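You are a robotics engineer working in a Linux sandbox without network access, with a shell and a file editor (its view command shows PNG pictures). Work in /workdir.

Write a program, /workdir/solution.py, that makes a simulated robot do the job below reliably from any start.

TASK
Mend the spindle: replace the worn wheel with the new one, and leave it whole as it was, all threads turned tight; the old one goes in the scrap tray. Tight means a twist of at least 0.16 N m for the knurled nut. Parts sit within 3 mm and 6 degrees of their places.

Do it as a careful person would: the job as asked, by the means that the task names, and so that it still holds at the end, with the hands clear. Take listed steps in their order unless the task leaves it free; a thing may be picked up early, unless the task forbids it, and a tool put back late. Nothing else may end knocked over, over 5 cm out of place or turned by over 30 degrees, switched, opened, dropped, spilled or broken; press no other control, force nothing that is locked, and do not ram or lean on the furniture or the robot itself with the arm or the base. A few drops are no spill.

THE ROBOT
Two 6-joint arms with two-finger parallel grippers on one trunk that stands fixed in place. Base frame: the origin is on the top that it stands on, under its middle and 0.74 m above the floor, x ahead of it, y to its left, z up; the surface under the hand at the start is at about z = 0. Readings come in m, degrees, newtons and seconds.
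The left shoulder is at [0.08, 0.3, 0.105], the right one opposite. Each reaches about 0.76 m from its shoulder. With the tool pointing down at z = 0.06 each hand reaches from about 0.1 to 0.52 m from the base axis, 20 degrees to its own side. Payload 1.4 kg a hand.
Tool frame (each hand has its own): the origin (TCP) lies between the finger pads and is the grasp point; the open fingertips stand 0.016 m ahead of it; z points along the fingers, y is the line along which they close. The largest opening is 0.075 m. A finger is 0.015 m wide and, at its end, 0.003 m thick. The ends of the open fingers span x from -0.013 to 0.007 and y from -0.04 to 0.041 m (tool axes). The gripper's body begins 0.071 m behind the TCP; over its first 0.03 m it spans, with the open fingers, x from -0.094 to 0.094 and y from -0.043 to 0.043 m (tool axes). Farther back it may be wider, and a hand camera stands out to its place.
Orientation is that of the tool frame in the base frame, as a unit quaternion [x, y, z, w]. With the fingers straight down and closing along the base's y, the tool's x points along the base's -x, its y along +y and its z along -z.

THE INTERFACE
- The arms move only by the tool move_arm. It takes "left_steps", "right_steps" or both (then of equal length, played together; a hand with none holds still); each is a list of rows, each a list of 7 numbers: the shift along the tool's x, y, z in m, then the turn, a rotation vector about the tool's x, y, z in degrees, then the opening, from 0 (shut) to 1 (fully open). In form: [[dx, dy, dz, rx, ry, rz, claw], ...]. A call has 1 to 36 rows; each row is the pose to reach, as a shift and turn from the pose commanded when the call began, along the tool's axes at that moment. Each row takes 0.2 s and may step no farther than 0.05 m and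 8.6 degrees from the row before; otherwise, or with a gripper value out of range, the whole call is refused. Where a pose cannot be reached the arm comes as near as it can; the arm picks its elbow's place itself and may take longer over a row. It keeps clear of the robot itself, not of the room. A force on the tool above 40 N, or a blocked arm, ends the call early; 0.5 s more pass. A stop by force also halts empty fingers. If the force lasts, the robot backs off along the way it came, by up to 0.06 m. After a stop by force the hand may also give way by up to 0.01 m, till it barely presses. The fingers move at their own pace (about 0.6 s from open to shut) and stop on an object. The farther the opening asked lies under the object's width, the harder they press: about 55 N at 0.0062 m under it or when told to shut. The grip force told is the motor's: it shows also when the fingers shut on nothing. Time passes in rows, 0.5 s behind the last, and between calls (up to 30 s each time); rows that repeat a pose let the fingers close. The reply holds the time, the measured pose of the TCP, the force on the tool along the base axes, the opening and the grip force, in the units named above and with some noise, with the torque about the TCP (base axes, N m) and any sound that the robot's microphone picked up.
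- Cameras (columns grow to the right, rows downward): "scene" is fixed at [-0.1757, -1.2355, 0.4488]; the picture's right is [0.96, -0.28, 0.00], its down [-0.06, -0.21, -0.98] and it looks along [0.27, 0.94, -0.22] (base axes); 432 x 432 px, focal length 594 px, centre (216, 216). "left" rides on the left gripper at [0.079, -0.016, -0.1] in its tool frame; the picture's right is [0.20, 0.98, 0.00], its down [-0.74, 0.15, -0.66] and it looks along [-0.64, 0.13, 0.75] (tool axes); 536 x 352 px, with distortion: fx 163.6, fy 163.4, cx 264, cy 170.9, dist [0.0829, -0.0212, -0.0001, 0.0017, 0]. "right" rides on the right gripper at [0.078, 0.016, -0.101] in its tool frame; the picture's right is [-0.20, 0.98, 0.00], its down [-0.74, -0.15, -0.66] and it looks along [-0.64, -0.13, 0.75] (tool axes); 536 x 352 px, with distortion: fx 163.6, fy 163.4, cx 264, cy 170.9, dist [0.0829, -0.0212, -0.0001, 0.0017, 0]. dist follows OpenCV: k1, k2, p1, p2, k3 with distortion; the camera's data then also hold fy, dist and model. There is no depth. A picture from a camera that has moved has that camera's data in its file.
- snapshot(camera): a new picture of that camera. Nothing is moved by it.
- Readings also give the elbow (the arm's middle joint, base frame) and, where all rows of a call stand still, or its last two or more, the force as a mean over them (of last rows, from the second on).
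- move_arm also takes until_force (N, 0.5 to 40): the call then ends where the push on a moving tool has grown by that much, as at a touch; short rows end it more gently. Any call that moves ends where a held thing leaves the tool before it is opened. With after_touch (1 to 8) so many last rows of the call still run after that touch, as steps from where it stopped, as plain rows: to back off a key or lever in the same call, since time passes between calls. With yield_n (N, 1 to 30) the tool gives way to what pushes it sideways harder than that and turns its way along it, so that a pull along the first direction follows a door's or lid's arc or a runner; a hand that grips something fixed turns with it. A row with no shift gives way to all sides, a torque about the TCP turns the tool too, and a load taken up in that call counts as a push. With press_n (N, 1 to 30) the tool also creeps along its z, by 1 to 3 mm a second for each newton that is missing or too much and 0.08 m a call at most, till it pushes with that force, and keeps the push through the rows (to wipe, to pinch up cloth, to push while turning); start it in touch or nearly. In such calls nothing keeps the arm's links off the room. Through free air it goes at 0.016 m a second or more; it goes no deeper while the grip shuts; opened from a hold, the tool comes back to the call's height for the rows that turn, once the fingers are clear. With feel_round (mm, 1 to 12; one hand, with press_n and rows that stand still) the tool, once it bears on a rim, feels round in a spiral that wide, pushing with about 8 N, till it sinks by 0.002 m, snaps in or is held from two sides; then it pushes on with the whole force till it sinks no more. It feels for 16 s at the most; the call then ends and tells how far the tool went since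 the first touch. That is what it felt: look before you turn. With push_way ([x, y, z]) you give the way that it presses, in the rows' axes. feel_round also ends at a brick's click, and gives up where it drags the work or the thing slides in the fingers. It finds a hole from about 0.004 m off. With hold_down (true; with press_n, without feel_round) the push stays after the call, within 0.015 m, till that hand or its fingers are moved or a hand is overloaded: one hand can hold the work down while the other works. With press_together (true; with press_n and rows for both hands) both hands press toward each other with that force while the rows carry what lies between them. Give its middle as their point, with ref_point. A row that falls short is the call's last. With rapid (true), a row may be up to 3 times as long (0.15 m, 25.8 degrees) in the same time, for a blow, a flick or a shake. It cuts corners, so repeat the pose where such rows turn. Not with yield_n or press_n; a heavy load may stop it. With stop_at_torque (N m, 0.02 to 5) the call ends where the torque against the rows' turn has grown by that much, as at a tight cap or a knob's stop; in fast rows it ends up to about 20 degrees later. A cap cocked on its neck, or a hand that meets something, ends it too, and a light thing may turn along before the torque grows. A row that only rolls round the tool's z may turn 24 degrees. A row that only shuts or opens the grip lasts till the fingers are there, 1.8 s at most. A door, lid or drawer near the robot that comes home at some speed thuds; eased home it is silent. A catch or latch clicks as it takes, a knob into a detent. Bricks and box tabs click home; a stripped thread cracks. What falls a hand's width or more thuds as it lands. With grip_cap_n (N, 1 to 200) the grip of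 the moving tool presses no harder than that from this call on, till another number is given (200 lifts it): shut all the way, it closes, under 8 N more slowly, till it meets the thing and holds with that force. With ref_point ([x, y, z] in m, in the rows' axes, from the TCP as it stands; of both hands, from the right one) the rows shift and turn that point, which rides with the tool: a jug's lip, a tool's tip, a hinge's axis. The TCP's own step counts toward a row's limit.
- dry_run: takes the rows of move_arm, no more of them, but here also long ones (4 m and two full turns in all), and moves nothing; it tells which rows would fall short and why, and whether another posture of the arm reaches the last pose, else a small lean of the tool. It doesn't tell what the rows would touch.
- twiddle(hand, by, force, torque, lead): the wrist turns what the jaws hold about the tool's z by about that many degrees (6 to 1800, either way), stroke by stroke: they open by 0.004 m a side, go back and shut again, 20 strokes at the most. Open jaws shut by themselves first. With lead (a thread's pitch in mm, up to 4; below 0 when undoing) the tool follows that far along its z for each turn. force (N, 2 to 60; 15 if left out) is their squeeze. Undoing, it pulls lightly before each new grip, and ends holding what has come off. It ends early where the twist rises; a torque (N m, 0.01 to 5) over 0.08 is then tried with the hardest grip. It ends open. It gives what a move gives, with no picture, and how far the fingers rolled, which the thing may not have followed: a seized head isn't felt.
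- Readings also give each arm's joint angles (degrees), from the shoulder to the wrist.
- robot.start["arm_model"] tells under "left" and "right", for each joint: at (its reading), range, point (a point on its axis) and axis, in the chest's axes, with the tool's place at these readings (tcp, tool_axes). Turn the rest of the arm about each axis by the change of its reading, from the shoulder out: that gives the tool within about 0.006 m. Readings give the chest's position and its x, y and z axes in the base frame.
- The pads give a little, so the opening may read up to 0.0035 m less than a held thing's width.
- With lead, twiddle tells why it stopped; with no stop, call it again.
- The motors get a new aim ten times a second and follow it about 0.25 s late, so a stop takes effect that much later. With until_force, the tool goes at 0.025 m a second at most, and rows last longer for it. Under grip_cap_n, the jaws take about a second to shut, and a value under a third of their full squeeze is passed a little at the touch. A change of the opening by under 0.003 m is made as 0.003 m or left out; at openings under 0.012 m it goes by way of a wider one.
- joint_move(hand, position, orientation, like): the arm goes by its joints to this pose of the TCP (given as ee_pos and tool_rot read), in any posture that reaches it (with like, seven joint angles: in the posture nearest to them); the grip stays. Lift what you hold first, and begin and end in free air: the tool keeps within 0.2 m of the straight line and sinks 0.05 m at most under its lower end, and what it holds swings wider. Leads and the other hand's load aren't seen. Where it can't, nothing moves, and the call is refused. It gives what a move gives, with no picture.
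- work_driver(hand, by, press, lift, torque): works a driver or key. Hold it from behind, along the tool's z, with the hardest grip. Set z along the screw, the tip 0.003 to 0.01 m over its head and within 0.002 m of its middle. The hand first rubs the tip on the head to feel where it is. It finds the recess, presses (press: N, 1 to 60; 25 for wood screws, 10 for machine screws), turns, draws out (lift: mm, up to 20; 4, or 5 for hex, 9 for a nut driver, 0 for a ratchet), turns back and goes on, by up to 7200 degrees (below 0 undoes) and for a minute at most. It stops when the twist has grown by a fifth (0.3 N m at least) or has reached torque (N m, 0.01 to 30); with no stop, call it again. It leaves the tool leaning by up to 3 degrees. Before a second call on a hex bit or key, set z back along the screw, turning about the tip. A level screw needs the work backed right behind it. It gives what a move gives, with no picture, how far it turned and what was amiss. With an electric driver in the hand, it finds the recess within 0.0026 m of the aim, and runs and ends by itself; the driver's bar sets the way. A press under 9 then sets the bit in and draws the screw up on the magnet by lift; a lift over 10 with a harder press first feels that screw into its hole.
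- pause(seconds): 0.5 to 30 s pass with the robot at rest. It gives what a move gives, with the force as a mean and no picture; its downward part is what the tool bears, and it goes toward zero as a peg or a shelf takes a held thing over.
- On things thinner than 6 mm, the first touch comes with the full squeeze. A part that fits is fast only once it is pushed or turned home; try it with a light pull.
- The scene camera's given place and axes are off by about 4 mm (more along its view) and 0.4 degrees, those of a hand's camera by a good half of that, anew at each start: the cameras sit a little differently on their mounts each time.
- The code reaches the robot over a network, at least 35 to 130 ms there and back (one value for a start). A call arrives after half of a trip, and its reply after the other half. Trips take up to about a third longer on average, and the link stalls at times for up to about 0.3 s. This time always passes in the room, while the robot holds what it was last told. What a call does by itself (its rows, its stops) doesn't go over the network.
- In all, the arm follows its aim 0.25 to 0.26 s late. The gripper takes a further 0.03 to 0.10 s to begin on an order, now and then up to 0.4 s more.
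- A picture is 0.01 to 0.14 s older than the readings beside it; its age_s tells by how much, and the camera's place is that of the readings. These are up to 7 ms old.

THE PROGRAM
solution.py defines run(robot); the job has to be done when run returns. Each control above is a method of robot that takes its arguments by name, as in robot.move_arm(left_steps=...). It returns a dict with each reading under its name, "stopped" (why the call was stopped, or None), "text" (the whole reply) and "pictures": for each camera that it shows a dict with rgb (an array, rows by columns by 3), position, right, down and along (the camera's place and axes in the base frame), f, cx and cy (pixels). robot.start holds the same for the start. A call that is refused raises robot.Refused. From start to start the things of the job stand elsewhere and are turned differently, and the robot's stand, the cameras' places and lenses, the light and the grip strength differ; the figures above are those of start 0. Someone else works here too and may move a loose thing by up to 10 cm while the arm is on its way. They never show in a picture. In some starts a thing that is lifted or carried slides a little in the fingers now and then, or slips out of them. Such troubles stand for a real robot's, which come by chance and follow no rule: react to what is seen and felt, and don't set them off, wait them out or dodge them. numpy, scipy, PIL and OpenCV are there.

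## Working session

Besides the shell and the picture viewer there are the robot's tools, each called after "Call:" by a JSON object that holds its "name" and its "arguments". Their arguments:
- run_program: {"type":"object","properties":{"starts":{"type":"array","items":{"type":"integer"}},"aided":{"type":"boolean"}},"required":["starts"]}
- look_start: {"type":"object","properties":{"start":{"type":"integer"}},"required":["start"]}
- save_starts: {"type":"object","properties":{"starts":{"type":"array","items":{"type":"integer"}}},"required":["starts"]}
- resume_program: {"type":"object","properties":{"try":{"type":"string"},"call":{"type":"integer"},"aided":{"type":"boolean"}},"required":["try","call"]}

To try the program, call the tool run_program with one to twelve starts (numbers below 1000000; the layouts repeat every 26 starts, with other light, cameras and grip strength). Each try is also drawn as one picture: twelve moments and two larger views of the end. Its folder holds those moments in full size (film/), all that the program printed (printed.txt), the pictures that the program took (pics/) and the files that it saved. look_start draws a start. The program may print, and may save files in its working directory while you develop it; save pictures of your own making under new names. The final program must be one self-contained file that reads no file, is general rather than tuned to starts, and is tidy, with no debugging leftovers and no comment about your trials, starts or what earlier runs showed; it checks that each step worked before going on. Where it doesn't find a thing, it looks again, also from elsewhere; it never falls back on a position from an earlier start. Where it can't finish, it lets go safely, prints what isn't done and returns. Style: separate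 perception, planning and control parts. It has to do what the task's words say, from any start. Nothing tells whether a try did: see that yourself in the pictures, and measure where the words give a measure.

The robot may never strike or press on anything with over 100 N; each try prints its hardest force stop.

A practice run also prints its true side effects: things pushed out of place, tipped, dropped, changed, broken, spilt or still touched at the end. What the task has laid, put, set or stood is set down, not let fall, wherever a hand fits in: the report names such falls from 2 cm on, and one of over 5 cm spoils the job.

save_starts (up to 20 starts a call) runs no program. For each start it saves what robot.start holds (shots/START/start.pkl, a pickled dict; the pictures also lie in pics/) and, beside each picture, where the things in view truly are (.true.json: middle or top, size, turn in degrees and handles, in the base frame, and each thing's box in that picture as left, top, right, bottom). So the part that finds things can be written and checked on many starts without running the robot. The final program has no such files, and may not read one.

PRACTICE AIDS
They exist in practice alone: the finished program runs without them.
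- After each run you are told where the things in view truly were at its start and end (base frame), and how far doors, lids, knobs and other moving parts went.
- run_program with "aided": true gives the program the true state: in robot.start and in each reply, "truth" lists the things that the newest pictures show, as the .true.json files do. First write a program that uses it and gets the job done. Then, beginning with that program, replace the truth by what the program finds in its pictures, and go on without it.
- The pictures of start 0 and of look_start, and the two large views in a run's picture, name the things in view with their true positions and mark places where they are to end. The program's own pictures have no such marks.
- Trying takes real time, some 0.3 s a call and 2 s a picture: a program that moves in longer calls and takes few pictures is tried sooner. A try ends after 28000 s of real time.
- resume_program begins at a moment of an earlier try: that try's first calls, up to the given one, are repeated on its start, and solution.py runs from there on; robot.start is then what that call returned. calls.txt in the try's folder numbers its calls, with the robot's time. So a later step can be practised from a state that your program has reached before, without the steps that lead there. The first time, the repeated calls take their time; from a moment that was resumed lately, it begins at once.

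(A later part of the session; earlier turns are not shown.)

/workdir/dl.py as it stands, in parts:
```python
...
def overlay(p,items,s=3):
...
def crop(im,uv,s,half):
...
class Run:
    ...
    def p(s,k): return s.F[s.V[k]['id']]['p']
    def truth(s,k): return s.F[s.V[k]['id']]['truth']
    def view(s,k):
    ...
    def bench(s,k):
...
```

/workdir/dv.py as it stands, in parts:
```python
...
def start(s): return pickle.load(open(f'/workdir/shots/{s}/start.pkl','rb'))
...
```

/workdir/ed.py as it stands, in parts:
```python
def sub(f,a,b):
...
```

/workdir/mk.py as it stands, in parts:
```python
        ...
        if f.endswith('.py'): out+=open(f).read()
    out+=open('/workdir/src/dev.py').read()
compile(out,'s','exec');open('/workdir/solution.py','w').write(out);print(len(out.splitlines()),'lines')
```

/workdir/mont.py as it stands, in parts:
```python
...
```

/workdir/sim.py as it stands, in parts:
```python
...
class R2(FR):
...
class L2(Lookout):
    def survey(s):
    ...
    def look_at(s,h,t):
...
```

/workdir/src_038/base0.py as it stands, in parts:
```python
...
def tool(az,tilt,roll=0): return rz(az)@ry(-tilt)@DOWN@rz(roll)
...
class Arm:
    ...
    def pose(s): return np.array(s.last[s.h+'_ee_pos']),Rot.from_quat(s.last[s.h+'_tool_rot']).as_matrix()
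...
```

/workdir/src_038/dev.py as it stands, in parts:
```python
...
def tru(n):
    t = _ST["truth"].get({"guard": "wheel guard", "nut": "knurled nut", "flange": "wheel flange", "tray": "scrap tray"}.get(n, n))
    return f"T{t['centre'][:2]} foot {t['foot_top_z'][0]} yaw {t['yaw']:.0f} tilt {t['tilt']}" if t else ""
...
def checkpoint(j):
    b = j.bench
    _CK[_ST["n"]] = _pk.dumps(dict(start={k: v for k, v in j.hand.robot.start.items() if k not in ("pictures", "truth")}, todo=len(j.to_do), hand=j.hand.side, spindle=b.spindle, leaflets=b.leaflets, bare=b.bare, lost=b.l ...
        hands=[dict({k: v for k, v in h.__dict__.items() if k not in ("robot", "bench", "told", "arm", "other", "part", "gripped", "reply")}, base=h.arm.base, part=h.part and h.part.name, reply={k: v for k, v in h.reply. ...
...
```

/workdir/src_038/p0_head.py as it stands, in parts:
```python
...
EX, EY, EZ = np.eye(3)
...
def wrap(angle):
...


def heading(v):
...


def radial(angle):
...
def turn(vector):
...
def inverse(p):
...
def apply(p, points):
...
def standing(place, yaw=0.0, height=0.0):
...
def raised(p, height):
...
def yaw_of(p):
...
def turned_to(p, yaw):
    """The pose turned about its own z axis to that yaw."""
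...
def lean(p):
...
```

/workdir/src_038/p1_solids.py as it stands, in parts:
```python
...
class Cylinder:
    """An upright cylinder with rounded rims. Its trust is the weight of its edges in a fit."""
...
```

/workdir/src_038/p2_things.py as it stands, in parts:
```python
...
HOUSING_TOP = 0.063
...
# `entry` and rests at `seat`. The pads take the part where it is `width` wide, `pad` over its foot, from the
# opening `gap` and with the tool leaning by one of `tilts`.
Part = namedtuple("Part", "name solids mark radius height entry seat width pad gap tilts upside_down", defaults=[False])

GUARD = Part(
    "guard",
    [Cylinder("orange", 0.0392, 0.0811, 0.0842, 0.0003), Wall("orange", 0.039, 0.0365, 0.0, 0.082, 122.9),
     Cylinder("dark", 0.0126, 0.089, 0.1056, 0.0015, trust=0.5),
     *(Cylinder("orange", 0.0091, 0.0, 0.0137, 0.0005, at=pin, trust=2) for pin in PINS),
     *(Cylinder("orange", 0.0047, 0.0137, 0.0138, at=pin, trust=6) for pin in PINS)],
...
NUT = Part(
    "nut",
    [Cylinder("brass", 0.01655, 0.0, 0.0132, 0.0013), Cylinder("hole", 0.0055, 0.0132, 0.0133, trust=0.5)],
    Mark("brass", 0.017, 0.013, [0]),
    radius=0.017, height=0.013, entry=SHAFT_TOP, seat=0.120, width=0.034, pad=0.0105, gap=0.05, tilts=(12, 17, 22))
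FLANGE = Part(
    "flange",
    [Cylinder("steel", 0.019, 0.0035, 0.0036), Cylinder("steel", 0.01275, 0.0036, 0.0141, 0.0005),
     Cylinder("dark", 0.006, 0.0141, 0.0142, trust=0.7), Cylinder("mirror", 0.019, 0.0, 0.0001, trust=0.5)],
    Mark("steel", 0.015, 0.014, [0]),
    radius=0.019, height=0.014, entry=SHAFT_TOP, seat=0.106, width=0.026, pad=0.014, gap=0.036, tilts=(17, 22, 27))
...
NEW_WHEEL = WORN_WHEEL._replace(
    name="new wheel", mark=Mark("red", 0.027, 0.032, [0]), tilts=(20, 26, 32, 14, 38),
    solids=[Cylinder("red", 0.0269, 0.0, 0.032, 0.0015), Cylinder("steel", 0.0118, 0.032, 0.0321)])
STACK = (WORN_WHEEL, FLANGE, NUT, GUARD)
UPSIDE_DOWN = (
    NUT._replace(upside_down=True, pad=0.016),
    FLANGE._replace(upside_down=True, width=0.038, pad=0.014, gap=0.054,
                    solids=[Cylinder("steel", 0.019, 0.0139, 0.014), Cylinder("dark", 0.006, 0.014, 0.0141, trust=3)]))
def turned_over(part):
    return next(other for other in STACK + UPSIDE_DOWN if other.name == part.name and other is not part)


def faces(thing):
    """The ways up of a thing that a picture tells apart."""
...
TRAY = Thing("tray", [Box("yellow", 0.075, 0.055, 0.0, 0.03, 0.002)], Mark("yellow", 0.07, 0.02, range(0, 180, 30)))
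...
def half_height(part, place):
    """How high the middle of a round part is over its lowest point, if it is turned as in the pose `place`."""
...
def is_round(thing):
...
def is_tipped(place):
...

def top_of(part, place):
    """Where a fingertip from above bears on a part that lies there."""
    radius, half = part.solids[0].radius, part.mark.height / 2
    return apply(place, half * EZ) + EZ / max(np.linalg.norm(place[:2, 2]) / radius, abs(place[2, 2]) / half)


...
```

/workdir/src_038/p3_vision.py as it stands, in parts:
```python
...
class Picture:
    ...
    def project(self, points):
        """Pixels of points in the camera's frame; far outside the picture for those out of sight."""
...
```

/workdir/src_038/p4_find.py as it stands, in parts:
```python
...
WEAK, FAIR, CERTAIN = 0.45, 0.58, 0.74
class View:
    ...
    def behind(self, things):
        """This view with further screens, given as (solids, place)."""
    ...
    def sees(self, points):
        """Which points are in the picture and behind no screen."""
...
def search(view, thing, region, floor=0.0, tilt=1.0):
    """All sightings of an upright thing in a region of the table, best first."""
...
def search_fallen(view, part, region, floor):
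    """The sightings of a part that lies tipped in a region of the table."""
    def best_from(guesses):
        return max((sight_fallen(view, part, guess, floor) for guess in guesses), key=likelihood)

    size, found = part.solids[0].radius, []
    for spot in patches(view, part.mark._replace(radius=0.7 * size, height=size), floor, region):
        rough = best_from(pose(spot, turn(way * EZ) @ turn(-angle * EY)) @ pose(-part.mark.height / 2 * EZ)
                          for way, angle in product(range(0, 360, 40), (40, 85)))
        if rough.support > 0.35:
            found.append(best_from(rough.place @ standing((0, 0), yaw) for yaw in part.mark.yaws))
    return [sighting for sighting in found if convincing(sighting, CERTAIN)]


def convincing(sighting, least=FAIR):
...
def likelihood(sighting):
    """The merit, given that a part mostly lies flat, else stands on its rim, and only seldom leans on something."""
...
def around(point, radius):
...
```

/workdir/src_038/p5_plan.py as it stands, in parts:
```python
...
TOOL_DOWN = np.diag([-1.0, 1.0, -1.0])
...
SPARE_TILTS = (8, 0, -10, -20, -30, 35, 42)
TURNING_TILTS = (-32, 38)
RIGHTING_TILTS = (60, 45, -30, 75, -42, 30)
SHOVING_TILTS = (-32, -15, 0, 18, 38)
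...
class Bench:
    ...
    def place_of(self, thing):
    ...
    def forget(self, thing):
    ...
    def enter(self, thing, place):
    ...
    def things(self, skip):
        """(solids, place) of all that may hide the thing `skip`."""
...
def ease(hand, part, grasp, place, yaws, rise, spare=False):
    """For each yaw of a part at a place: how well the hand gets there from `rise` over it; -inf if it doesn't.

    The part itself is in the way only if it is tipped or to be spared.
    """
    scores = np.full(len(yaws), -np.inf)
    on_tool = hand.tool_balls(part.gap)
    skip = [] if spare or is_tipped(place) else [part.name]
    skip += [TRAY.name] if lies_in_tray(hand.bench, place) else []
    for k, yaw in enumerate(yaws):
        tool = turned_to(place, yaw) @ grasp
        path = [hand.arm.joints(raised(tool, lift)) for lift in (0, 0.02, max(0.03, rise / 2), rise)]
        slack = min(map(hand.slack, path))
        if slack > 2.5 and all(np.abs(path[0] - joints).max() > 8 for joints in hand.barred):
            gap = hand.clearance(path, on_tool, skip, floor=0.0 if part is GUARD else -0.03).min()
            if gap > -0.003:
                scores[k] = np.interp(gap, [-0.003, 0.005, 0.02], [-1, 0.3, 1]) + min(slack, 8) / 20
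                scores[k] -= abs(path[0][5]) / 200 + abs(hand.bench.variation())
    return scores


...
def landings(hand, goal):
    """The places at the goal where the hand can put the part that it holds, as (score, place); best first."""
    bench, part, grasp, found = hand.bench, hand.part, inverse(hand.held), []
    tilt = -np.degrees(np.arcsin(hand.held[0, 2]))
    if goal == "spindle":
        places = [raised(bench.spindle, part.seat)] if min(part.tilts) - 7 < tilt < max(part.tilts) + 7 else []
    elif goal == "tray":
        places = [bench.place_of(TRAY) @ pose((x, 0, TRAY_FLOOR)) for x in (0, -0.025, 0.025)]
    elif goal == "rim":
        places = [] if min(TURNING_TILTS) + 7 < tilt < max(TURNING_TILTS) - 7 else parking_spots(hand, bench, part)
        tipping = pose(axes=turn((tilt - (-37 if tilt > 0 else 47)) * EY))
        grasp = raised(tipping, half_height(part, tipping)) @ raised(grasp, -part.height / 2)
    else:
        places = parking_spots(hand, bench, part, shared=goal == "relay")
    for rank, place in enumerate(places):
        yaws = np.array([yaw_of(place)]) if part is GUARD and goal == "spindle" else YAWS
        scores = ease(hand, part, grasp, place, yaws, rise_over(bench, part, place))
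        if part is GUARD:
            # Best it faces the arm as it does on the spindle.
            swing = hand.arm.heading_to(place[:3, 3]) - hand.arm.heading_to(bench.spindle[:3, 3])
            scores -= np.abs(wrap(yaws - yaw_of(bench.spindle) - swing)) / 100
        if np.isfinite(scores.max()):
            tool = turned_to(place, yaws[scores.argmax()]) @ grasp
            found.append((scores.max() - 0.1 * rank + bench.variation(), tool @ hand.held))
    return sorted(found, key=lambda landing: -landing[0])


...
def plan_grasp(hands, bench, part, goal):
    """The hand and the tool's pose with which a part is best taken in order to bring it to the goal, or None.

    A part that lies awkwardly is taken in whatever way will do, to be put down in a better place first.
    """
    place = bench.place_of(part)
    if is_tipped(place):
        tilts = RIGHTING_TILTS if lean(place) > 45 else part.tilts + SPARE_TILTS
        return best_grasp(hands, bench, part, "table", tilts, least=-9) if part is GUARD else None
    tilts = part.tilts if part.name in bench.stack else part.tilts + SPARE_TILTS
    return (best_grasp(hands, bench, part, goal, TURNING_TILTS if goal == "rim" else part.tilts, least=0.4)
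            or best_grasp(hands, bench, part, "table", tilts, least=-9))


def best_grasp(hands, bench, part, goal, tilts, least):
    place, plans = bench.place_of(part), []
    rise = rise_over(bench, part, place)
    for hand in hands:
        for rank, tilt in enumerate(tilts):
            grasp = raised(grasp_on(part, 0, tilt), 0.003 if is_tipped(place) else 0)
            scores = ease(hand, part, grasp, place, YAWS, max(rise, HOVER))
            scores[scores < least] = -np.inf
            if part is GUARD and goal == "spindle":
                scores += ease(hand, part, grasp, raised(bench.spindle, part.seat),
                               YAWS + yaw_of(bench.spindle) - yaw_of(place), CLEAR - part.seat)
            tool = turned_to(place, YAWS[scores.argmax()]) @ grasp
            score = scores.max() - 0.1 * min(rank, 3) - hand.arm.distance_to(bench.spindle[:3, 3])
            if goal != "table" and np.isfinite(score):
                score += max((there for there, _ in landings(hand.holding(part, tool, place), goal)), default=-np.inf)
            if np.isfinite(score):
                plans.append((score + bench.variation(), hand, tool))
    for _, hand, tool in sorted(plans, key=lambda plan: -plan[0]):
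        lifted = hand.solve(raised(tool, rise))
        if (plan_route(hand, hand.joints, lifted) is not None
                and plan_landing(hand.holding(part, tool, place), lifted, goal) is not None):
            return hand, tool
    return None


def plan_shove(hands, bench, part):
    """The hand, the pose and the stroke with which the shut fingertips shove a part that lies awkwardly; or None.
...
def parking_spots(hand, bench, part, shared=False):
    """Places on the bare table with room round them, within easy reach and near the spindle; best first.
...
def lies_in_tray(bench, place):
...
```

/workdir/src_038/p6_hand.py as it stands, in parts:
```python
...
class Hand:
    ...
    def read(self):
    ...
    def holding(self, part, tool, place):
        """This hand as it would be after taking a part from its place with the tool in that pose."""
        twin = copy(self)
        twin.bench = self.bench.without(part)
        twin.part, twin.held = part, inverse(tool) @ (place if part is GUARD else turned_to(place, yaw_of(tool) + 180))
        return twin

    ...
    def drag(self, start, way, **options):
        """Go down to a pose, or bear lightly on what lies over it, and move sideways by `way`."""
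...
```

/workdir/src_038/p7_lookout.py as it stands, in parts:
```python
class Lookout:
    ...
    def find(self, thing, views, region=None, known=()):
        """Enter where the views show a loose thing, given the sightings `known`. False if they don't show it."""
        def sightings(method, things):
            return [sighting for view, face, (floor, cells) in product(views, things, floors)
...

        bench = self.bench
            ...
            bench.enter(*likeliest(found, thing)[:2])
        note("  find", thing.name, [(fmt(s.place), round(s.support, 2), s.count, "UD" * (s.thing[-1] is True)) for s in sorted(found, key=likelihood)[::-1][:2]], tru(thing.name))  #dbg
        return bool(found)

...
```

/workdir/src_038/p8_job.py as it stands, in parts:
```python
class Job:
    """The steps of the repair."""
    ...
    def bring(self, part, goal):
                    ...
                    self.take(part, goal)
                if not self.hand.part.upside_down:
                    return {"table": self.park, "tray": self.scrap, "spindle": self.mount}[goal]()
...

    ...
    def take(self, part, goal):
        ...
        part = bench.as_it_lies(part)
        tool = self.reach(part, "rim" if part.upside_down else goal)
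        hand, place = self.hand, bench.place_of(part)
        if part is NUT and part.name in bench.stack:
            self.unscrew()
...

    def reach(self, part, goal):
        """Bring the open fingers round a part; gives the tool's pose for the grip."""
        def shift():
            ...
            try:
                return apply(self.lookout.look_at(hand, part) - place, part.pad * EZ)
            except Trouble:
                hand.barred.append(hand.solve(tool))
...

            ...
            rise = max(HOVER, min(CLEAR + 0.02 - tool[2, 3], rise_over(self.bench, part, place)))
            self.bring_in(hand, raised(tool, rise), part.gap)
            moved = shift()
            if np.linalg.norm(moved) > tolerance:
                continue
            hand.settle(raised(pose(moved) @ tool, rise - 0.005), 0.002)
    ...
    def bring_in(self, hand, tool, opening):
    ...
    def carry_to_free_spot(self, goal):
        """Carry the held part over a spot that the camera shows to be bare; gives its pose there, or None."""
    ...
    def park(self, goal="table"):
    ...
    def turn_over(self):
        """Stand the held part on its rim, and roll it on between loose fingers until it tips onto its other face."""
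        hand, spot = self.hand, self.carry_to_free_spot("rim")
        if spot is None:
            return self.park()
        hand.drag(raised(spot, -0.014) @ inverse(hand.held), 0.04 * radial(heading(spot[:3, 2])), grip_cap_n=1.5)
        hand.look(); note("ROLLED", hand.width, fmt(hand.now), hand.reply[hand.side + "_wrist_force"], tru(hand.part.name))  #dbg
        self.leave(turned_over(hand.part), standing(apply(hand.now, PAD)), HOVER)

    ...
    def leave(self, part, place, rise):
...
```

```bash
cd /workdir && cat > b3.py <<'E'
from dl import *
R=Run(44,178);ims=[]
for k in list(R.V)[:9]:
    v=R.view(k);b=R.bench(k)
    if not v.sees(np.array([[0.174,-0.195,0.09]]))[0]: continue
    v=v.behind(b.things(FLANGE));t=R.truth(k).get('wheel flange')
    for f in faces(FLANGE):
        S=search_fallen(v,f,around(b.spindle[:3,3],0.09),HOUSING_TOP)+search(v,f,around(b.spindle[:3,3],0.09),HOUSING_TOP)
        for s in S:
            print(k,'UD' if f.upside_down else 'up',(apply(s.place,f.height/2*EZ)*1e3).round(1),'lean',round(lean(s.place)),'head',round(heading(s.place[:3,2])),round(s.support,2),s.count,round(likelihood(s)))
            ims.append(crop(overlay(R.p(k),[(f.solids,s.seen,v.screens)],4),v.picture.project(apply(s.seen,.007*EZ)),4,130))
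            cv2.putText(ims[-1],f"{k} {'UD' if f.upside_down else 'up'}",(5,20),0,.6,(0,255,255),2)
print(t,b.spindle[:3,3],b.stack.keys())
ims=ims[:12];ims+=[0*ims[0]]*(12-len(ims))
cv2.imwrite('v/a.png',np.vstack([np.hstack(ims[:6]),np.hstack(ims[6:])]))
E
OMP_NUM_THREADS=1 python3 b3.py
```

```text
5 up [ 170.1 -197.7   82.9] lean 101 head 28 0.79 58 24
5 up [ 219.8 -138.3   81.7] lean 46 head -132 0.79 37 14
5 UD [ 159.7 -202.9   84.8] lean 107 head 28 0.76 55 19
6 up [ 170.3 -197.7   83. ] lean 101 head 28 0.83 60 27
6 up [ 219.7 -138.8   82.3] lean 54 head -129 0.79 32 12
6 UD [ 159.9 -202.9   85. ] lean 106 head 28 0.75 54 18
8 up [ 220.3 -138.1   81.4] lean 47 head -130 0.8 31 12
9 up [ 170.2 -197.6   83. ] lean 102 head 28 0.74 51 19
9 up [ 220.  -138.3   81.7] lean 48 head -130 0.82 34 14
11 up [ 170.3 -197.6   83.2] lean 101 head 28 0.74 51 19
12 up [ 170.2 -197.8   83. ] lean 101 head 28 0.86 61 30
14 up [ 170.8 -198.4   82.9] lean 101 head 27 0.8 53 22
14 up [ 222.4 -138.2   80.6] lean 43 head -132 0.82 28 11
15 up [ 222.2 -137.7   80.8] lean 43 head -136 0.79 29 11
15 UD [ 161.8 -203.    79.8] lean 36 head 26 0.81 41 16
16 up [ 221.9 -137.7   80.9] lean 44 head -139 0.83 29 12
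{'name': 'wheel flange', 'centre': [0.174, -0.195, 0.082], 'size': [0.038, 0.038, 0.014], 'yaw': -83.0, 'tilt': 101, 'foot_top_z': [0.056, 0.108]} [ 0.1973 -0.1729  0.    ] dict_keys(['worn wheel'])
```

View /workdir/v/a.png

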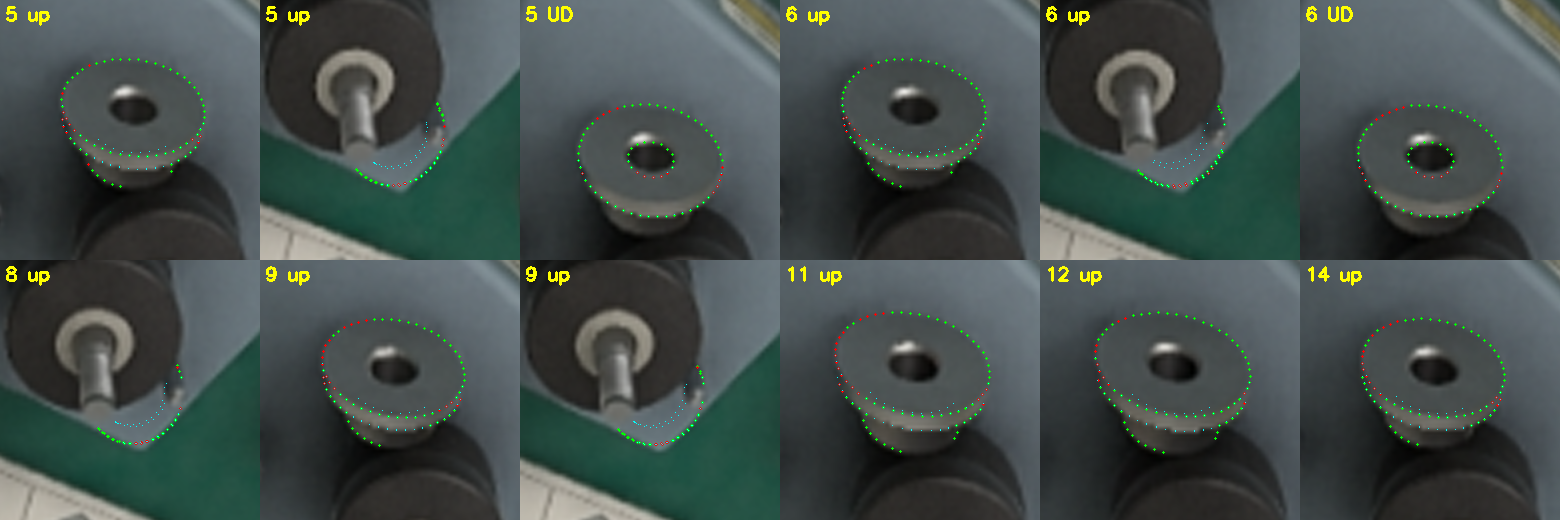

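```bash
cd /workdir && cat > e.py <<'E'
from ed import sub
sub('p2','''# opening `gap` and with the tool leaning by one of `tilts`.
Part = namedtuple("Part", "name solids mark radius height entry seat width pad gap tilts upside_down", defaults=[False])
''','''# opening `gap` and with the tool leaning by one of `tilts`. One that lies wrong has to `roll` onto its top (1) or
# onto its foot (-1).
Part = namedtuple("Part", "name solids mark radius height entry seat width pad gap tilts roll", defaults=[0])
''')
sub('p2','''     Cylinder("dark", 0.006, 0.0141, 0.0142, trust=0.7), Cylinder("mirror", 0.019, 0.0, 0.0001, trust=0.5)],
''','''     Cylinder("dark", 0.006, 0.0141, 0.0142, trust=0.7), Cylinder("mirror", 0.019, 0.0, 0.0001, trust=0.5),
     Cylinder("dark", 0.006, -0.0001, 0.0, trust=0.7)],
''')
sub('p2','''    NUT._replace(upside_down=True, pad=0.016),
    FLANGE._replace(upside_down=True, width''','''    NUT._replace(roll=1, pad=0.016),
    FLANGE._replace(roll=1, width''')
sub('p2','''    return next(other for other in STACK + UPSIDE_DOWN if other.name == part.name and other is not part)
''','''    return next(other for other in (NEW_WHEEL, *STACK, *UPSIDE_DOWN) if other.name == part.name and other is not part)
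''')
sub('p2','''def top_of(part, place):''','''def as_taken(part, place):
    """A round part that lies tipped is taken across its rim."""
    if not (is_round(part) and is_tipped(place)):
        return part
    rim, width = part.solids[0], 2 * part.radius
    return part._replace(roll=part.roll or -1, width=width, gap=width + 0.016, pad=(rim.low + rim.high) / 2)


def top_of(part, place):''')
sub('p4','''    return [sighting for sighting in found if convincing(sighting, CERTAIN)]
''','''    # Many a corner looks like a piece of a round rim, so the middle of a round part has to show too.
    return [sighting for sighting in found if convincing(sighting, CERTAIN)
            and (not is_round(part) or view.sees(apply(sighting.place, part.height * EZ)))]
''')
sub('p5','''    skip += [TRAY.name] if lies_in_tray(hand.bench, place) else []
''','''    skip += [TRAY.name] if lies_in_tray(hand.bench, place) else []
    floor = 0.0 if part is GUARD or is_tipped(place) else -0.03
''')
sub('p5','''        tool = turned_to(place, yaw) @ grasp
        path =''','''        tool = turned_to(place, yaw) @ grasp
        if is_round(part) and is_tipped(place) and abs(tool[2, 1]) > 0.3:
            continue
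        path =''')
sub('p5','''skip, floor=0.0 if part is GUARD else -0.03).min()''','''skip, floor).min()''')
sub('p5','''    tilt = -np.degrees(np.arcsin(hand.held[0, 2]))
''','''    tilt = np.degrees(np.arctan2(-hand.held[0, 2], -hand.held[2, 2]))
''')
sub('p5','''        places = [] if min(TURNING_TILTS) + 7 < tilt < max(TURNING_TILTS) - 7 else parking_spots(hand, bench, part)
        tipping = pose(axes=turn((tilt - (-37 if tilt > 0 else 47)) * EY))
''','''        flat = tilt if part.roll < 0 else wrap(tilt + 180)
        leaning = np.clip(flat, *TILT_RANGE)
        places = parking_spots(hand, bench, part) if abs(flat - leaning) < 111 else []
        tipping = pose(axes=turn((tilt - leaning) * EY))
''')
sub('p5','''TURNING_TILTS = (-32, 38)
''','''TILT_RANGE = (-37, 47)
TURNING_TILTS = (-32, 38)
''')
sub('p5','''    if is_tipped(place):
        tilts = RIGHTING_TILTS if lean(place) > 45 else part.tilts + SPARE_TILTS
        return best_grasp(hands, bench, part, "table", tilts, least=-9) if part is GUARD else None
''','''    if is_tipped(place) and is_round(part):
        tilts = [tilt + side * lean(place) for tilt in part.tilts[1:2] + SPARE_TILTS for side in (-1, 1)]
        return best_grasp(hands, bench, as_taken(part, place), "rim", tilts, least=-9)
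    if is_tipped(place):
        tilts = RIGHTING_TILTS if lean(place) > 45 else part.tilts + SPARE_TILTS
        return best_grasp(hands, bench, part, "table", tilts, least=-9)
''')
sub('p5','''0.003 if is_tipped(place) else 0)''','''0.003 if part is GUARD and is_tipped(place) else 0)''')
sub('p6','''        twin.part, twin.held = part, inverse(tool) @ (place if part is GUARD else turned_to(place, yaw_of(tool) + 180))
''','''        twin.part, twin.held = part, inverse(tool) @ place
        if is_round(part):
            twin.held = twin.held @ standing((0, 0), heading(twin.held[1]) - 90)
''')
sub('p7','''"UD" * (s.thing[-1] is True))''','''"UD" * getattr(s.thing, "roll", 0))''')
sub('p8','''if not self.hand.part.upside_down:''','''if not self.hand.part.roll:''')
sub('p8','''        tool = self.reach(part, "rim" if part.upside_down else goal)
        hand, place = self.hand, bench.place_of(part)
''','''        tool = self.reach(part, "rim" if part.roll else goal)
        hand, place = self.hand, bench.place_of(part)
        part = as_taken(part, place)
''')
sub('p8','''                return apply(self.lookout.look_at(hand, part) - place, part.pad * EZ)
''','''                return apply(self.lookout.look_at(hand, part) - place, as_taken(part, place).pad * EZ)
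''')
sub('p8','''            self.bring_in(hand, raised(tool, rise), part.gap)
            moved = shift()
            if np.linalg.norm(moved) > tolerance:
''','''            self.bring_in(hand, raised(tool, rise), as_taken(part, place).gap)
            moved = shift()
            if np.linalg.norm(moved) > tolerance or abs(lean(self.bench.place_of(part))) < lean(place) - 999:
''')
sub('p8''',''' or abs(lean(self.bench.place_of(part))) < lean(place) - 999:''',''':''') if 0 else sub('p8',''' or abs(lean(self.bench.place_of(part))) < lean(place) - 999:''',''' or abs(self.bench.place_of(part)[:3, 2] @ place[:3, 2]) < 0.85:''')
sub('p8','''        """Stand the held part on its rim, and roll it on between loose fingers until it tips onto its other face."""
        hand, spot = self.hand, self.carry_to_free_spot("rim")
        if spot is None:
            return self.park()
        hand.drag(raised(spot, -0.014) @ inverse(hand.held), 0.04 * radial(heading(spot[:3, 2])), grip_cap_n=1.5)
''','''        """Stand the held part on its rim, and roll it on between loose fingers until it tips onto the right face."""
        hand, part, spot = self.hand, self.hand.part, self.carry_to_free_spot("rim")
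        if spot is None:
            return self.park()
        spot = raised(spot, max(0.0075, -part.roll * part.pad) - apply(spot, part.pad * EZ)[2])
        hand.drag(spot @ inverse(hand.held), 0.041 * part.roll * spot[:3, 2] * [1, 1, 0], grip_cap_n=1.5)
''')
sub('p8','''self.leave(turned_over(hand.part), standing''','''self.leave(turned_over(part), standing''')
s=open('src/dev.py').read().replace('if v[0][-1] is True]','if getattr(v[0], "roll", 0)]');open('src/dev.py','w').write(s)
E
sed -i "s/^sub('p8''',.*if 0 else //" e.py && python3 e.py && grep -n "upside_down\|\[-1\] is True" src/*.py sim.py; OMP_NUM_THREADS=1 python3 b3.py; cat sim.py | head -70
```

```text
"""planner-only rehearsal of the whole Job: sim.py SEED STARTS..."""
from t9 import *
import traceback
def checkpoint(j): pass
class R2(FR):
    class Refused(Exception): pass
    def move_arm(s,**k):
        r=FR.move_arm(s,**k)
        for h in s.job.hands:
            if h.side+'_steps' in k:
                if h.opening==0: r[h.side+'_width']=s.w
                if h.part: s.top=max(s.top,h.load[2,3]);s.carry+=len(k[h.side+'_steps'])
        return r
class L2(Lookout):
    def survey(s):
        b=s.bench;T=s.T;g=s.g;sh=pose([*(g.normal(size=2)*[.008,.004]+[.004,0]),0])
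        tp=lambda n,d=90:sh@standing(T[n]['centre'],T[n]['yaw']+d)
        b.spindle=tp('wheel guard');b.leaflets=[tp('leaflet')@pose([-.0965+g.normal()*.005,0,0])];b.loose={'tray':(TRAY,tp('scrap tray',0)),'new wheel':(NEW_WHEEL,tp('new wheel'))}
        b.bare=(b.distance(TABLE+.002*EZ)>.012)&(TABLE[...,0]>.1)&(TABLE[...,0]<.56)&(abs(TABLE[...,1]-b.spindle[1,3])<.48)
        loc=apply(inverse(b.leaflets[0]),TABLE);b.bare&=~((loc[...,0]>0)&(abs(loc[...,1])<.24))
        for h in s.hands:
            h.arm.base=h.arm.base+sh[:3,3]+g.normal(size=3)*[.007,.007,.002];h.offset=h.usual_offset=g.normal(size=6)*[.7,.7,1,1.7,1.5,1.5]
            h.move(pose(h.now[:3,3]*[1,1,0]+[-.02,0,.22],tool_axes(h.joints[0],25)))
        for h in s.hands: h.rest()
        s.true={}
        for t in (TRAY,NEW_WHEEL): b.bare|=around(b.place_of(t)[:3,3],1.6*t.mark.radius)
    def look(s,h): pass
    def seek(s,t): s.bench.lost.pop(t.name,None)
    def miss(s,t,v): s.bench.enter(t,pose(.05*unit(s.way))@s.bench.place_of(t));s.o.append('<shove>')
    def look_at_spindle(s,h,without=None): pass
    def height_on_spindle(s,h,p): return p.seat
    def look_at(s,h,t):
        b=s.bench;p=b.place_of(t)
        if h.now[2,3]>p[2,3]+getattr(t,'pad',0)+.03 and s.g.random()<s.pm and t.name not in s.true and t is not WORN_WHEEL:
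            for _ in range(30):
                q=standing(p[:3,3]+radial(s.g.uniform(0,360))*s.g.uniform(.04,.1),yaw_of(p)+s.g.uniform(-20,20))
                if b.distance(q[:3,3]+.01*EZ,[t.name])>getattr(t,'radius',.08)+.015:
                    b.enter(t,q);s.true[t.name]=1;s.o.append(f'mv({t.name[:2]} {q[0,3]:.2f},{q[1,3]:.2f})');break
        return b.place_of(t)
def one(s,seed,pm):
    r=R2(start(s));r.top=r.carry=0;j=r.job=Job(r);l=j.lookout=L2(r,j.hands,j.bench);l.T=truth(s);l.g=np.random.default_rng([s,seed]);l.pm=pm;o=l.o=[];t0=time.time()
    def grip(h,part,force=200): r.w=part.width;h.set_opening(0.);o.append(part.name[:2]+h.side[0].upper()+f"{h.clearance([h.joints],h.tool_balls(part.gap),[part.name],-.03)[0]*1e3:.0f}")
    Hand.drag=lambda h,t,w:setattr(l,'way',w)
    Hand.grip=grip;Hand.touch_down=lambda h,t:h.move(t)
    def uns(): lo,hi,_=j.stroke_ends();o.append(f'n{hi-lo:.0f}');j.swing(hi,.13);grip(j.hand,NUT)
    def scr(): lo,hi,_=j.stroke_ends();o.append(f'n{hi-lo:.0f}');j.hand.let_go(NUT);j.swing(hi,.12)
    j.unscrew,j.screw_down=uns,scr
    j.line_up=lambda f:None;j.slide_down=lambda f:j.hand.move(f(j.hand.part.seat))
    globals_=Job.mend.__globals__;globals_['print']=lambda x:o.append('<'+x[14:]+'>');globals_['checkpoint']=lambda j:None;globals_['covered_table']=lambda v,r:r&False
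    try: j.mend();j.withdraw();res='ok'
    except Trouble as e: res='FAIL '+str(e)
    except Exception: res=' '.join(traceback.format_exc().split())[-200:]
    o=[x for i,x in enumerate(o) if not i or x!=o[i-1]]
    builtins.print(s,res,' '.join(o),f'top{r.top:.2f} c{r.carry} {time.time()-t0:.0f}s',flush=True);return j
if __name__=='__main__':
    for s in sys.argv[3:]: one(int(s),int(sys.argv[1]),float(sys.argv[2]))Traceback (most recent call last):
  File "/workdir/b3.py", line 10, in <module>
    print(k,'UD' if f.upside_down else 'up',(apply(s.place,f.height/2*EZ)*1e3).round(1),'lean',round(lean(s.place)),'head',round(heading(s.place[:3,2])),round(s.support,2),s.count,round(likelihood(s)))
                    ^^^^^^^^^^^^^
AttributeError: 'Part' object has no attribute 'upside_down'
```

```bash
cd /workdir && sed -i 's/f.upside_down/f.roll/g' b3.py && OMP_NUM_THREADS=1 python3 b3.py | grep -v UD; cat > b4.py <<'E'
from sim import *
import collections
C=collections.Counter();seed=int(sys.argv[1])
for s in range(seed,26,4):
    r=R2(start(s));r.top=r.carry=0;j=r.job=Job(r);l=j.lookout=L2(r,j.hands,j.bench);l.T=truth(s);g=l.g=np.random.default_rng([s,seed]);l.survey();b0=j.bench
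    for part,off in ((FLANGE,(GUARD,NUT)),(NUT,(GUARD,)),(NEW_WHEEL,STACK)):
        keep=dict(b0.stack),dict(b0.loose)
        for o in off: b0.forget(o)
        a=g.uniform(-180,180);le=g.choice([101,75,90]) if part is not NEW_WHEEL else g.choice([90,25])
        d=.036 if part is not NEW_WHEEL else .04
        P=pose(axes=turn((a+180)*EZ)@turn(le*EY));c=b0.spindle[:3,3]+d*radial(a)+(HOUSING_TOP+half_height(part,P))*EZ
        b0.enter(part,pose(c)@P@pose(-part.height/2*EZ));t=time.time()
        p=plan_grasp(j.hands,b0,part,'table');t=time.time()-t;q=plan_shove(j.hands,b0,part)
        print(s,part.name,'az',round(a),'lean',le,'grasp',p and (p[0].side,round(lean(p[1]@pose(axes=TOOL_DOWN)))),'shove',q is not None,f'{t:.0f}s',flush=True)
        b0.stack,b0.loose=keep
E
export OMP_NUM_THREADS=1; python3 b4.py 0 > o1 2>&1 & python3 b4.py 1 > o2 2>&1; wait; cat o1 o2
```

```text
5 up [ 170.2 -197.6   82.8] lean 101 head 28 0.74 65 24
6 up [ 170.4 -197.7   82.9] lean 101 head 28 0.77 68 27
9 up [ 171.1 -196.5   82.2] lean 99 head 30 0.76 53 21
12 up [ 170.3 -197.8   82.9] lean 102 head 28 0.81 70 30
14 up [ 171.7 -197.4   82.1] lean 99 head 29 0.76 53 22
{'name': 'wheel flange', 'centre': [0.174, -0.195, 0.082], 'size': [0.038, 0.038, 0.014], 'yaw': -83.0, 'tilt': 101, 'foot_top_z': [0.056, 0.108]} [ 0.1973 -0.1729  0.    ] dict_keys(['worn wheel'])
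0 flange az -135 lean 101 grasp ('left', 26) shove False 2s
0 nut az 53 lean 90 grasp ('right', 17) shove False 4s
0 new wheel az 42 lean 25 grasp ('right', 26) shove False 6s
4 flange az 159 lean 101 grasp ('left', 22) shove False 6s
4 nut az -132 lean 75 grasp ('right', 35) shove False 4s
4 new wheel az -1 lean 90 grasp ('right', 27) shove False 5s
8 flange az -126 lean 90 grasp ('right', 22) shove False 4s
8 nut az -78 lean 75 grasp ('left', 17) shove False 4s
8 new wheel az -174 lean 90 grasp ('right', 26) shove False 7s
12 flange az 161 lean 75 grasp ('right', 24) shove False 5s
12 nut az 137 lean 90 grasp ('left', 42) shove False 4s
12 new wheel az -157 lean 25 grasp ('right', 26) shove False 4s
16 flange az -33 lean 90 grasp ('left', 22) shove False 2s
16 nut az -41 lean 101 grasp ('left', 20) shove False 3s
16 new wheel az 97 lean 25 grasp ('right', 26) shove False 8s
20 flange az 42 lean 90 grasp ('right', 25) shove False 3s
20 nut az -132 lean 75 grasp ('right', 35) shove False 4s
20 new wheel az 73 lean 90 grasp ('right', 27) shove False 3s
24 flange az 78 lean 90 grasp ('right', 22) shove False 3s
24 nut az -160 lean 75 grasp ('right', 35) shove False 2s
24 new wheel az 78 lean 25 grasp ('right', 26) shove False 6s
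1 flange az -172 lean 90 grasp ('right', 22) shove False 6s
1 nut az -138 lean 90 grasp ('right', 35) shove False 4s
1 new wheel az 77 lean 25 grasp ('right', 26) shove False 7s
5 flange az -168 lean 101 grasp ('right', 22) shove False 6s
5 nut az 45 lean 90 grasp ('right', 18) shove False 5s
5 new wheel az 68 lean 90 grasp ('right', 26) shove False 3s
9 flange az -89 lean 101 grasp ('right', 24) shove False 4s
9 nut az 118 lean 75 grasp ('right', 20) shove False 5s
9 new wheel az 107 lean 25 grasp ('right', 26) shove False 7s
13 flange az 66 lean 101 grasp ('right', 22) shove False 3s
13 nut az -5 lean 90 grasp ('right', 18) shove False 3s
13 new wheel az 56 lean 25 grasp ('right', 26) shove False 6s
17 flange az 146 lean 75 grasp ('left', 23) shove False 6s
17 nut az -55 lean 90 grasp ('left', 18) shove False 5s
17 new wheel az 92 lean 25 grasp ('right', 26) shove False 7s
21 flange az 39 lean 90 grasp ('right', 22) shove False 2s
21 nut az -180 lean 90 grasp ('right', 35) shove False 7s
21 new wheel az -117 lean 90 grasp ('right', 29) shove False 3s
25 flange az -152 lean 101 grasp ('right', 22) shove False 6s
25 nut az 121 lean 75 grasp ('left', 36) shove False 3s
25 new wheel az -61 lean 25 grasp ('left', 26) shove False 7s
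```

```bash
cd /workdir && ls && wc -l src/*.py && cat mk.py && cat b3.py && cat x_lost.py && cat x_flip.py
```

```text
Q.pkl
a1.py
a2.py
a3.py
a4.py
a5.py
a6.py
a7.py
b1.py
b2.py
b3.py
b4.py
big.txt
ckfix.py
d1.py
d2.py
d3.py
d4.py
dl.py
dm.py
dq.py
dv.py
e.py
ed.py
f1.py
f10.py
f11.py
f12.py
f13.py
f2.py
f3.py
f4.py
f5.py
f6.py
f7.py
f8.py
f9.py
final_041.py
g1.py
g2.py
g3.py
g4.py
g5.py
gv.pkl
h1.py
h2.py
hs.pkl
hv_gua.pkl
kin.py
lint.py
mk.py
mont.py
nv.py
o1
o1.txt
o2
pics
q1.py
q2.py
q3.py
q4.py
q5.py
q6.py
q7.py
q8.py
rs.py
runs
seg.pkl
seg2.pkl
shots
sim.py
simall.sh
simg.py
sl.py
solution.py
src
src_007
src_011
src_013
src_023
src_027
src_033
src_038
st.py
st2.py
st3.py
st4.py
st5.py
st6.py
st7.py
st8.py
start0
t1.py
t10.py
t11.py
t2.py
t3.py
t4.py
t5.py
t6.py
t7.py
t8.py
t9.py
tab.py
v
x_drag.py
x_dry.py
x_flip.py
x_lost.py
x_one.py
x_torque.py
x_ud.py
    39 src/base0.py
    60 src/dev.py
    13 src/e1.py
    31 src/e2.py
     9 src/e3.py
    18 src/e4.py
   110 src/p0_head.py
   109 src/p1_solids.py
   159 src/p2_things.py
   231 src/p3_vision.py
   269 src/p4_find.py
   461 src/p5_plan.py
   243 src/p6_hand.py
   193 src/p7_lookout.py
   360 src/p8_job.py
    77 src/x1.py
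  2382 total
"""mk.py dev | final | resume RUN START CALL [extra.py]"""
import sys,glob,pickle,base64,zlib
src=''.join(open(f).read() for f in sorted(glob.glob('/workdir/src/p*.py')))
m=sys.argv[1]
if m=='final': out=''.join(l for l in src.splitlines(True) if not l.rstrip().endswith('#dbg'))
else:
    out=src
    if m=='resume':
        ck=pickle.load(open(glob.glob(f'/workdir/runs/{int(sys.argv[2]):03d}_start{sys.argv[3]}/log.pkl')[0],'rb'))['ck'];print(list(ck))
        out+=f'_BLOB = {base64.b64encode(zlib.compress(ck[int(sys.argv[4])]))!r}\n_Job = Job\n_run0 = run\ndef run(robot):\n    global Job\n    j = restore(robot, _BLOB); Job = lambda r: j\n    _run0(robot)\n'
    for f in sys.argv[2:]:
        if f.endswith('.py'): out+=open(f).read()
    out+=open('/workdir/src/dev.py').read()
compile(out,'s','exec');open('/workdir/solution.py','w').write(out);print(len(out.splitlines()),'lines')
from dl import *
R=Run(44,178);ims=[]
for k in list(R.V)[:9]:
    v=R.view(k);b=R.bench(k)
    if not v.sees(np.array([[0.174,-0.195,0.09]]))[0]: continue
    v=v.behind(b.things(FLANGE));t=R.truth(k).get('wheel flange')
    for f in faces(FLANGE):
        S=search_fallen(v,f,around(b.spindle[:3,3],0.09),HOUSING_TOP)+search(v,f,around(b.spindle[:3,3],0.09),HOUSING_TOP)
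        for s in S:
            print(k,'UD' if f.roll else 'up',(apply(s.place,f.height/2*EZ)*1e3).round(1),'lean',round(lean(s.place)),'head',round(heading(s.place[:3,2])),round(s.support,2),s.count,round(likelihood(s)))
            ims.append(crop(overlay(R.p(k),[(f.solids,s.seen,v.screens)],4),v.picture.project(apply(s.seen,.007*EZ)),4,130))
            cv2.putText(ims[-1],f"{k} {'UD' if f.roll else 'up'}",(5,20),0,.6,(0,255,255),2)
print(t,b.spindle[:3,3],b.stack.keys())
ims=ims[:12];ims+=[0*ims[0]]*(12-len(ims))
cv2.imwrite('v/a.png',np.vstack([np.hstack(ims[:6]),np.hstack(ims[6:])]))
def _one(s):
    r = s.hand.robot.pause(seconds=0.5)
    for h in s.hands:
        h.reply = r; h.opening = FULL_OPENING; h.offset = h.usual_offset; h.stay_here()
    s.bench.forget(FLANGE); s.bench.lost[FLANGE.name] = s.bench.spindle[:3, 3]
    s.bench.enter(GUARD, standing((0.165, -0.572), 241))
    s.bring(*s.to_do[0])
_Job.mend = _one
def _one(s):
    global TURNING_TILTS
    def safe(f, *a):
        try: f(*a)
        except Trouble as t: note("TR", t); s.back_off()
    def spoil():
        tool = s.reach(FLANGE, "rim"); h = s.hand; pl = s.bench.place_of(FLANGE); h.settle(tool); h.grip(FLANGE)
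        h.held = h.holding(FLANGE, tool, pl).held; h.part = FLANGE; s.bench.forget(FLANGE); h.move(raised(h.now, .04))
        s.turn_over()
    _bg = best_grasp
    for t in (-32, 38):
        globals()["best_grasp"] = lambda hands, bench, part, goal, tilts, least: _bg(hands, bench, part, goal, (t,) if goal == "rim" else tilts, least)
        note("TEST right it", t)
        safe(s.bring, FLANGE, "table")
        note("TEST nut")
        s.bench.enter(turned_over(NUT), s.bench.place_of(NUT))
        safe(s.bring, NUT, "table")
        note("TEST make flange UD")
        if t < 0: safe(spoil)
_Job.mend = _one
```

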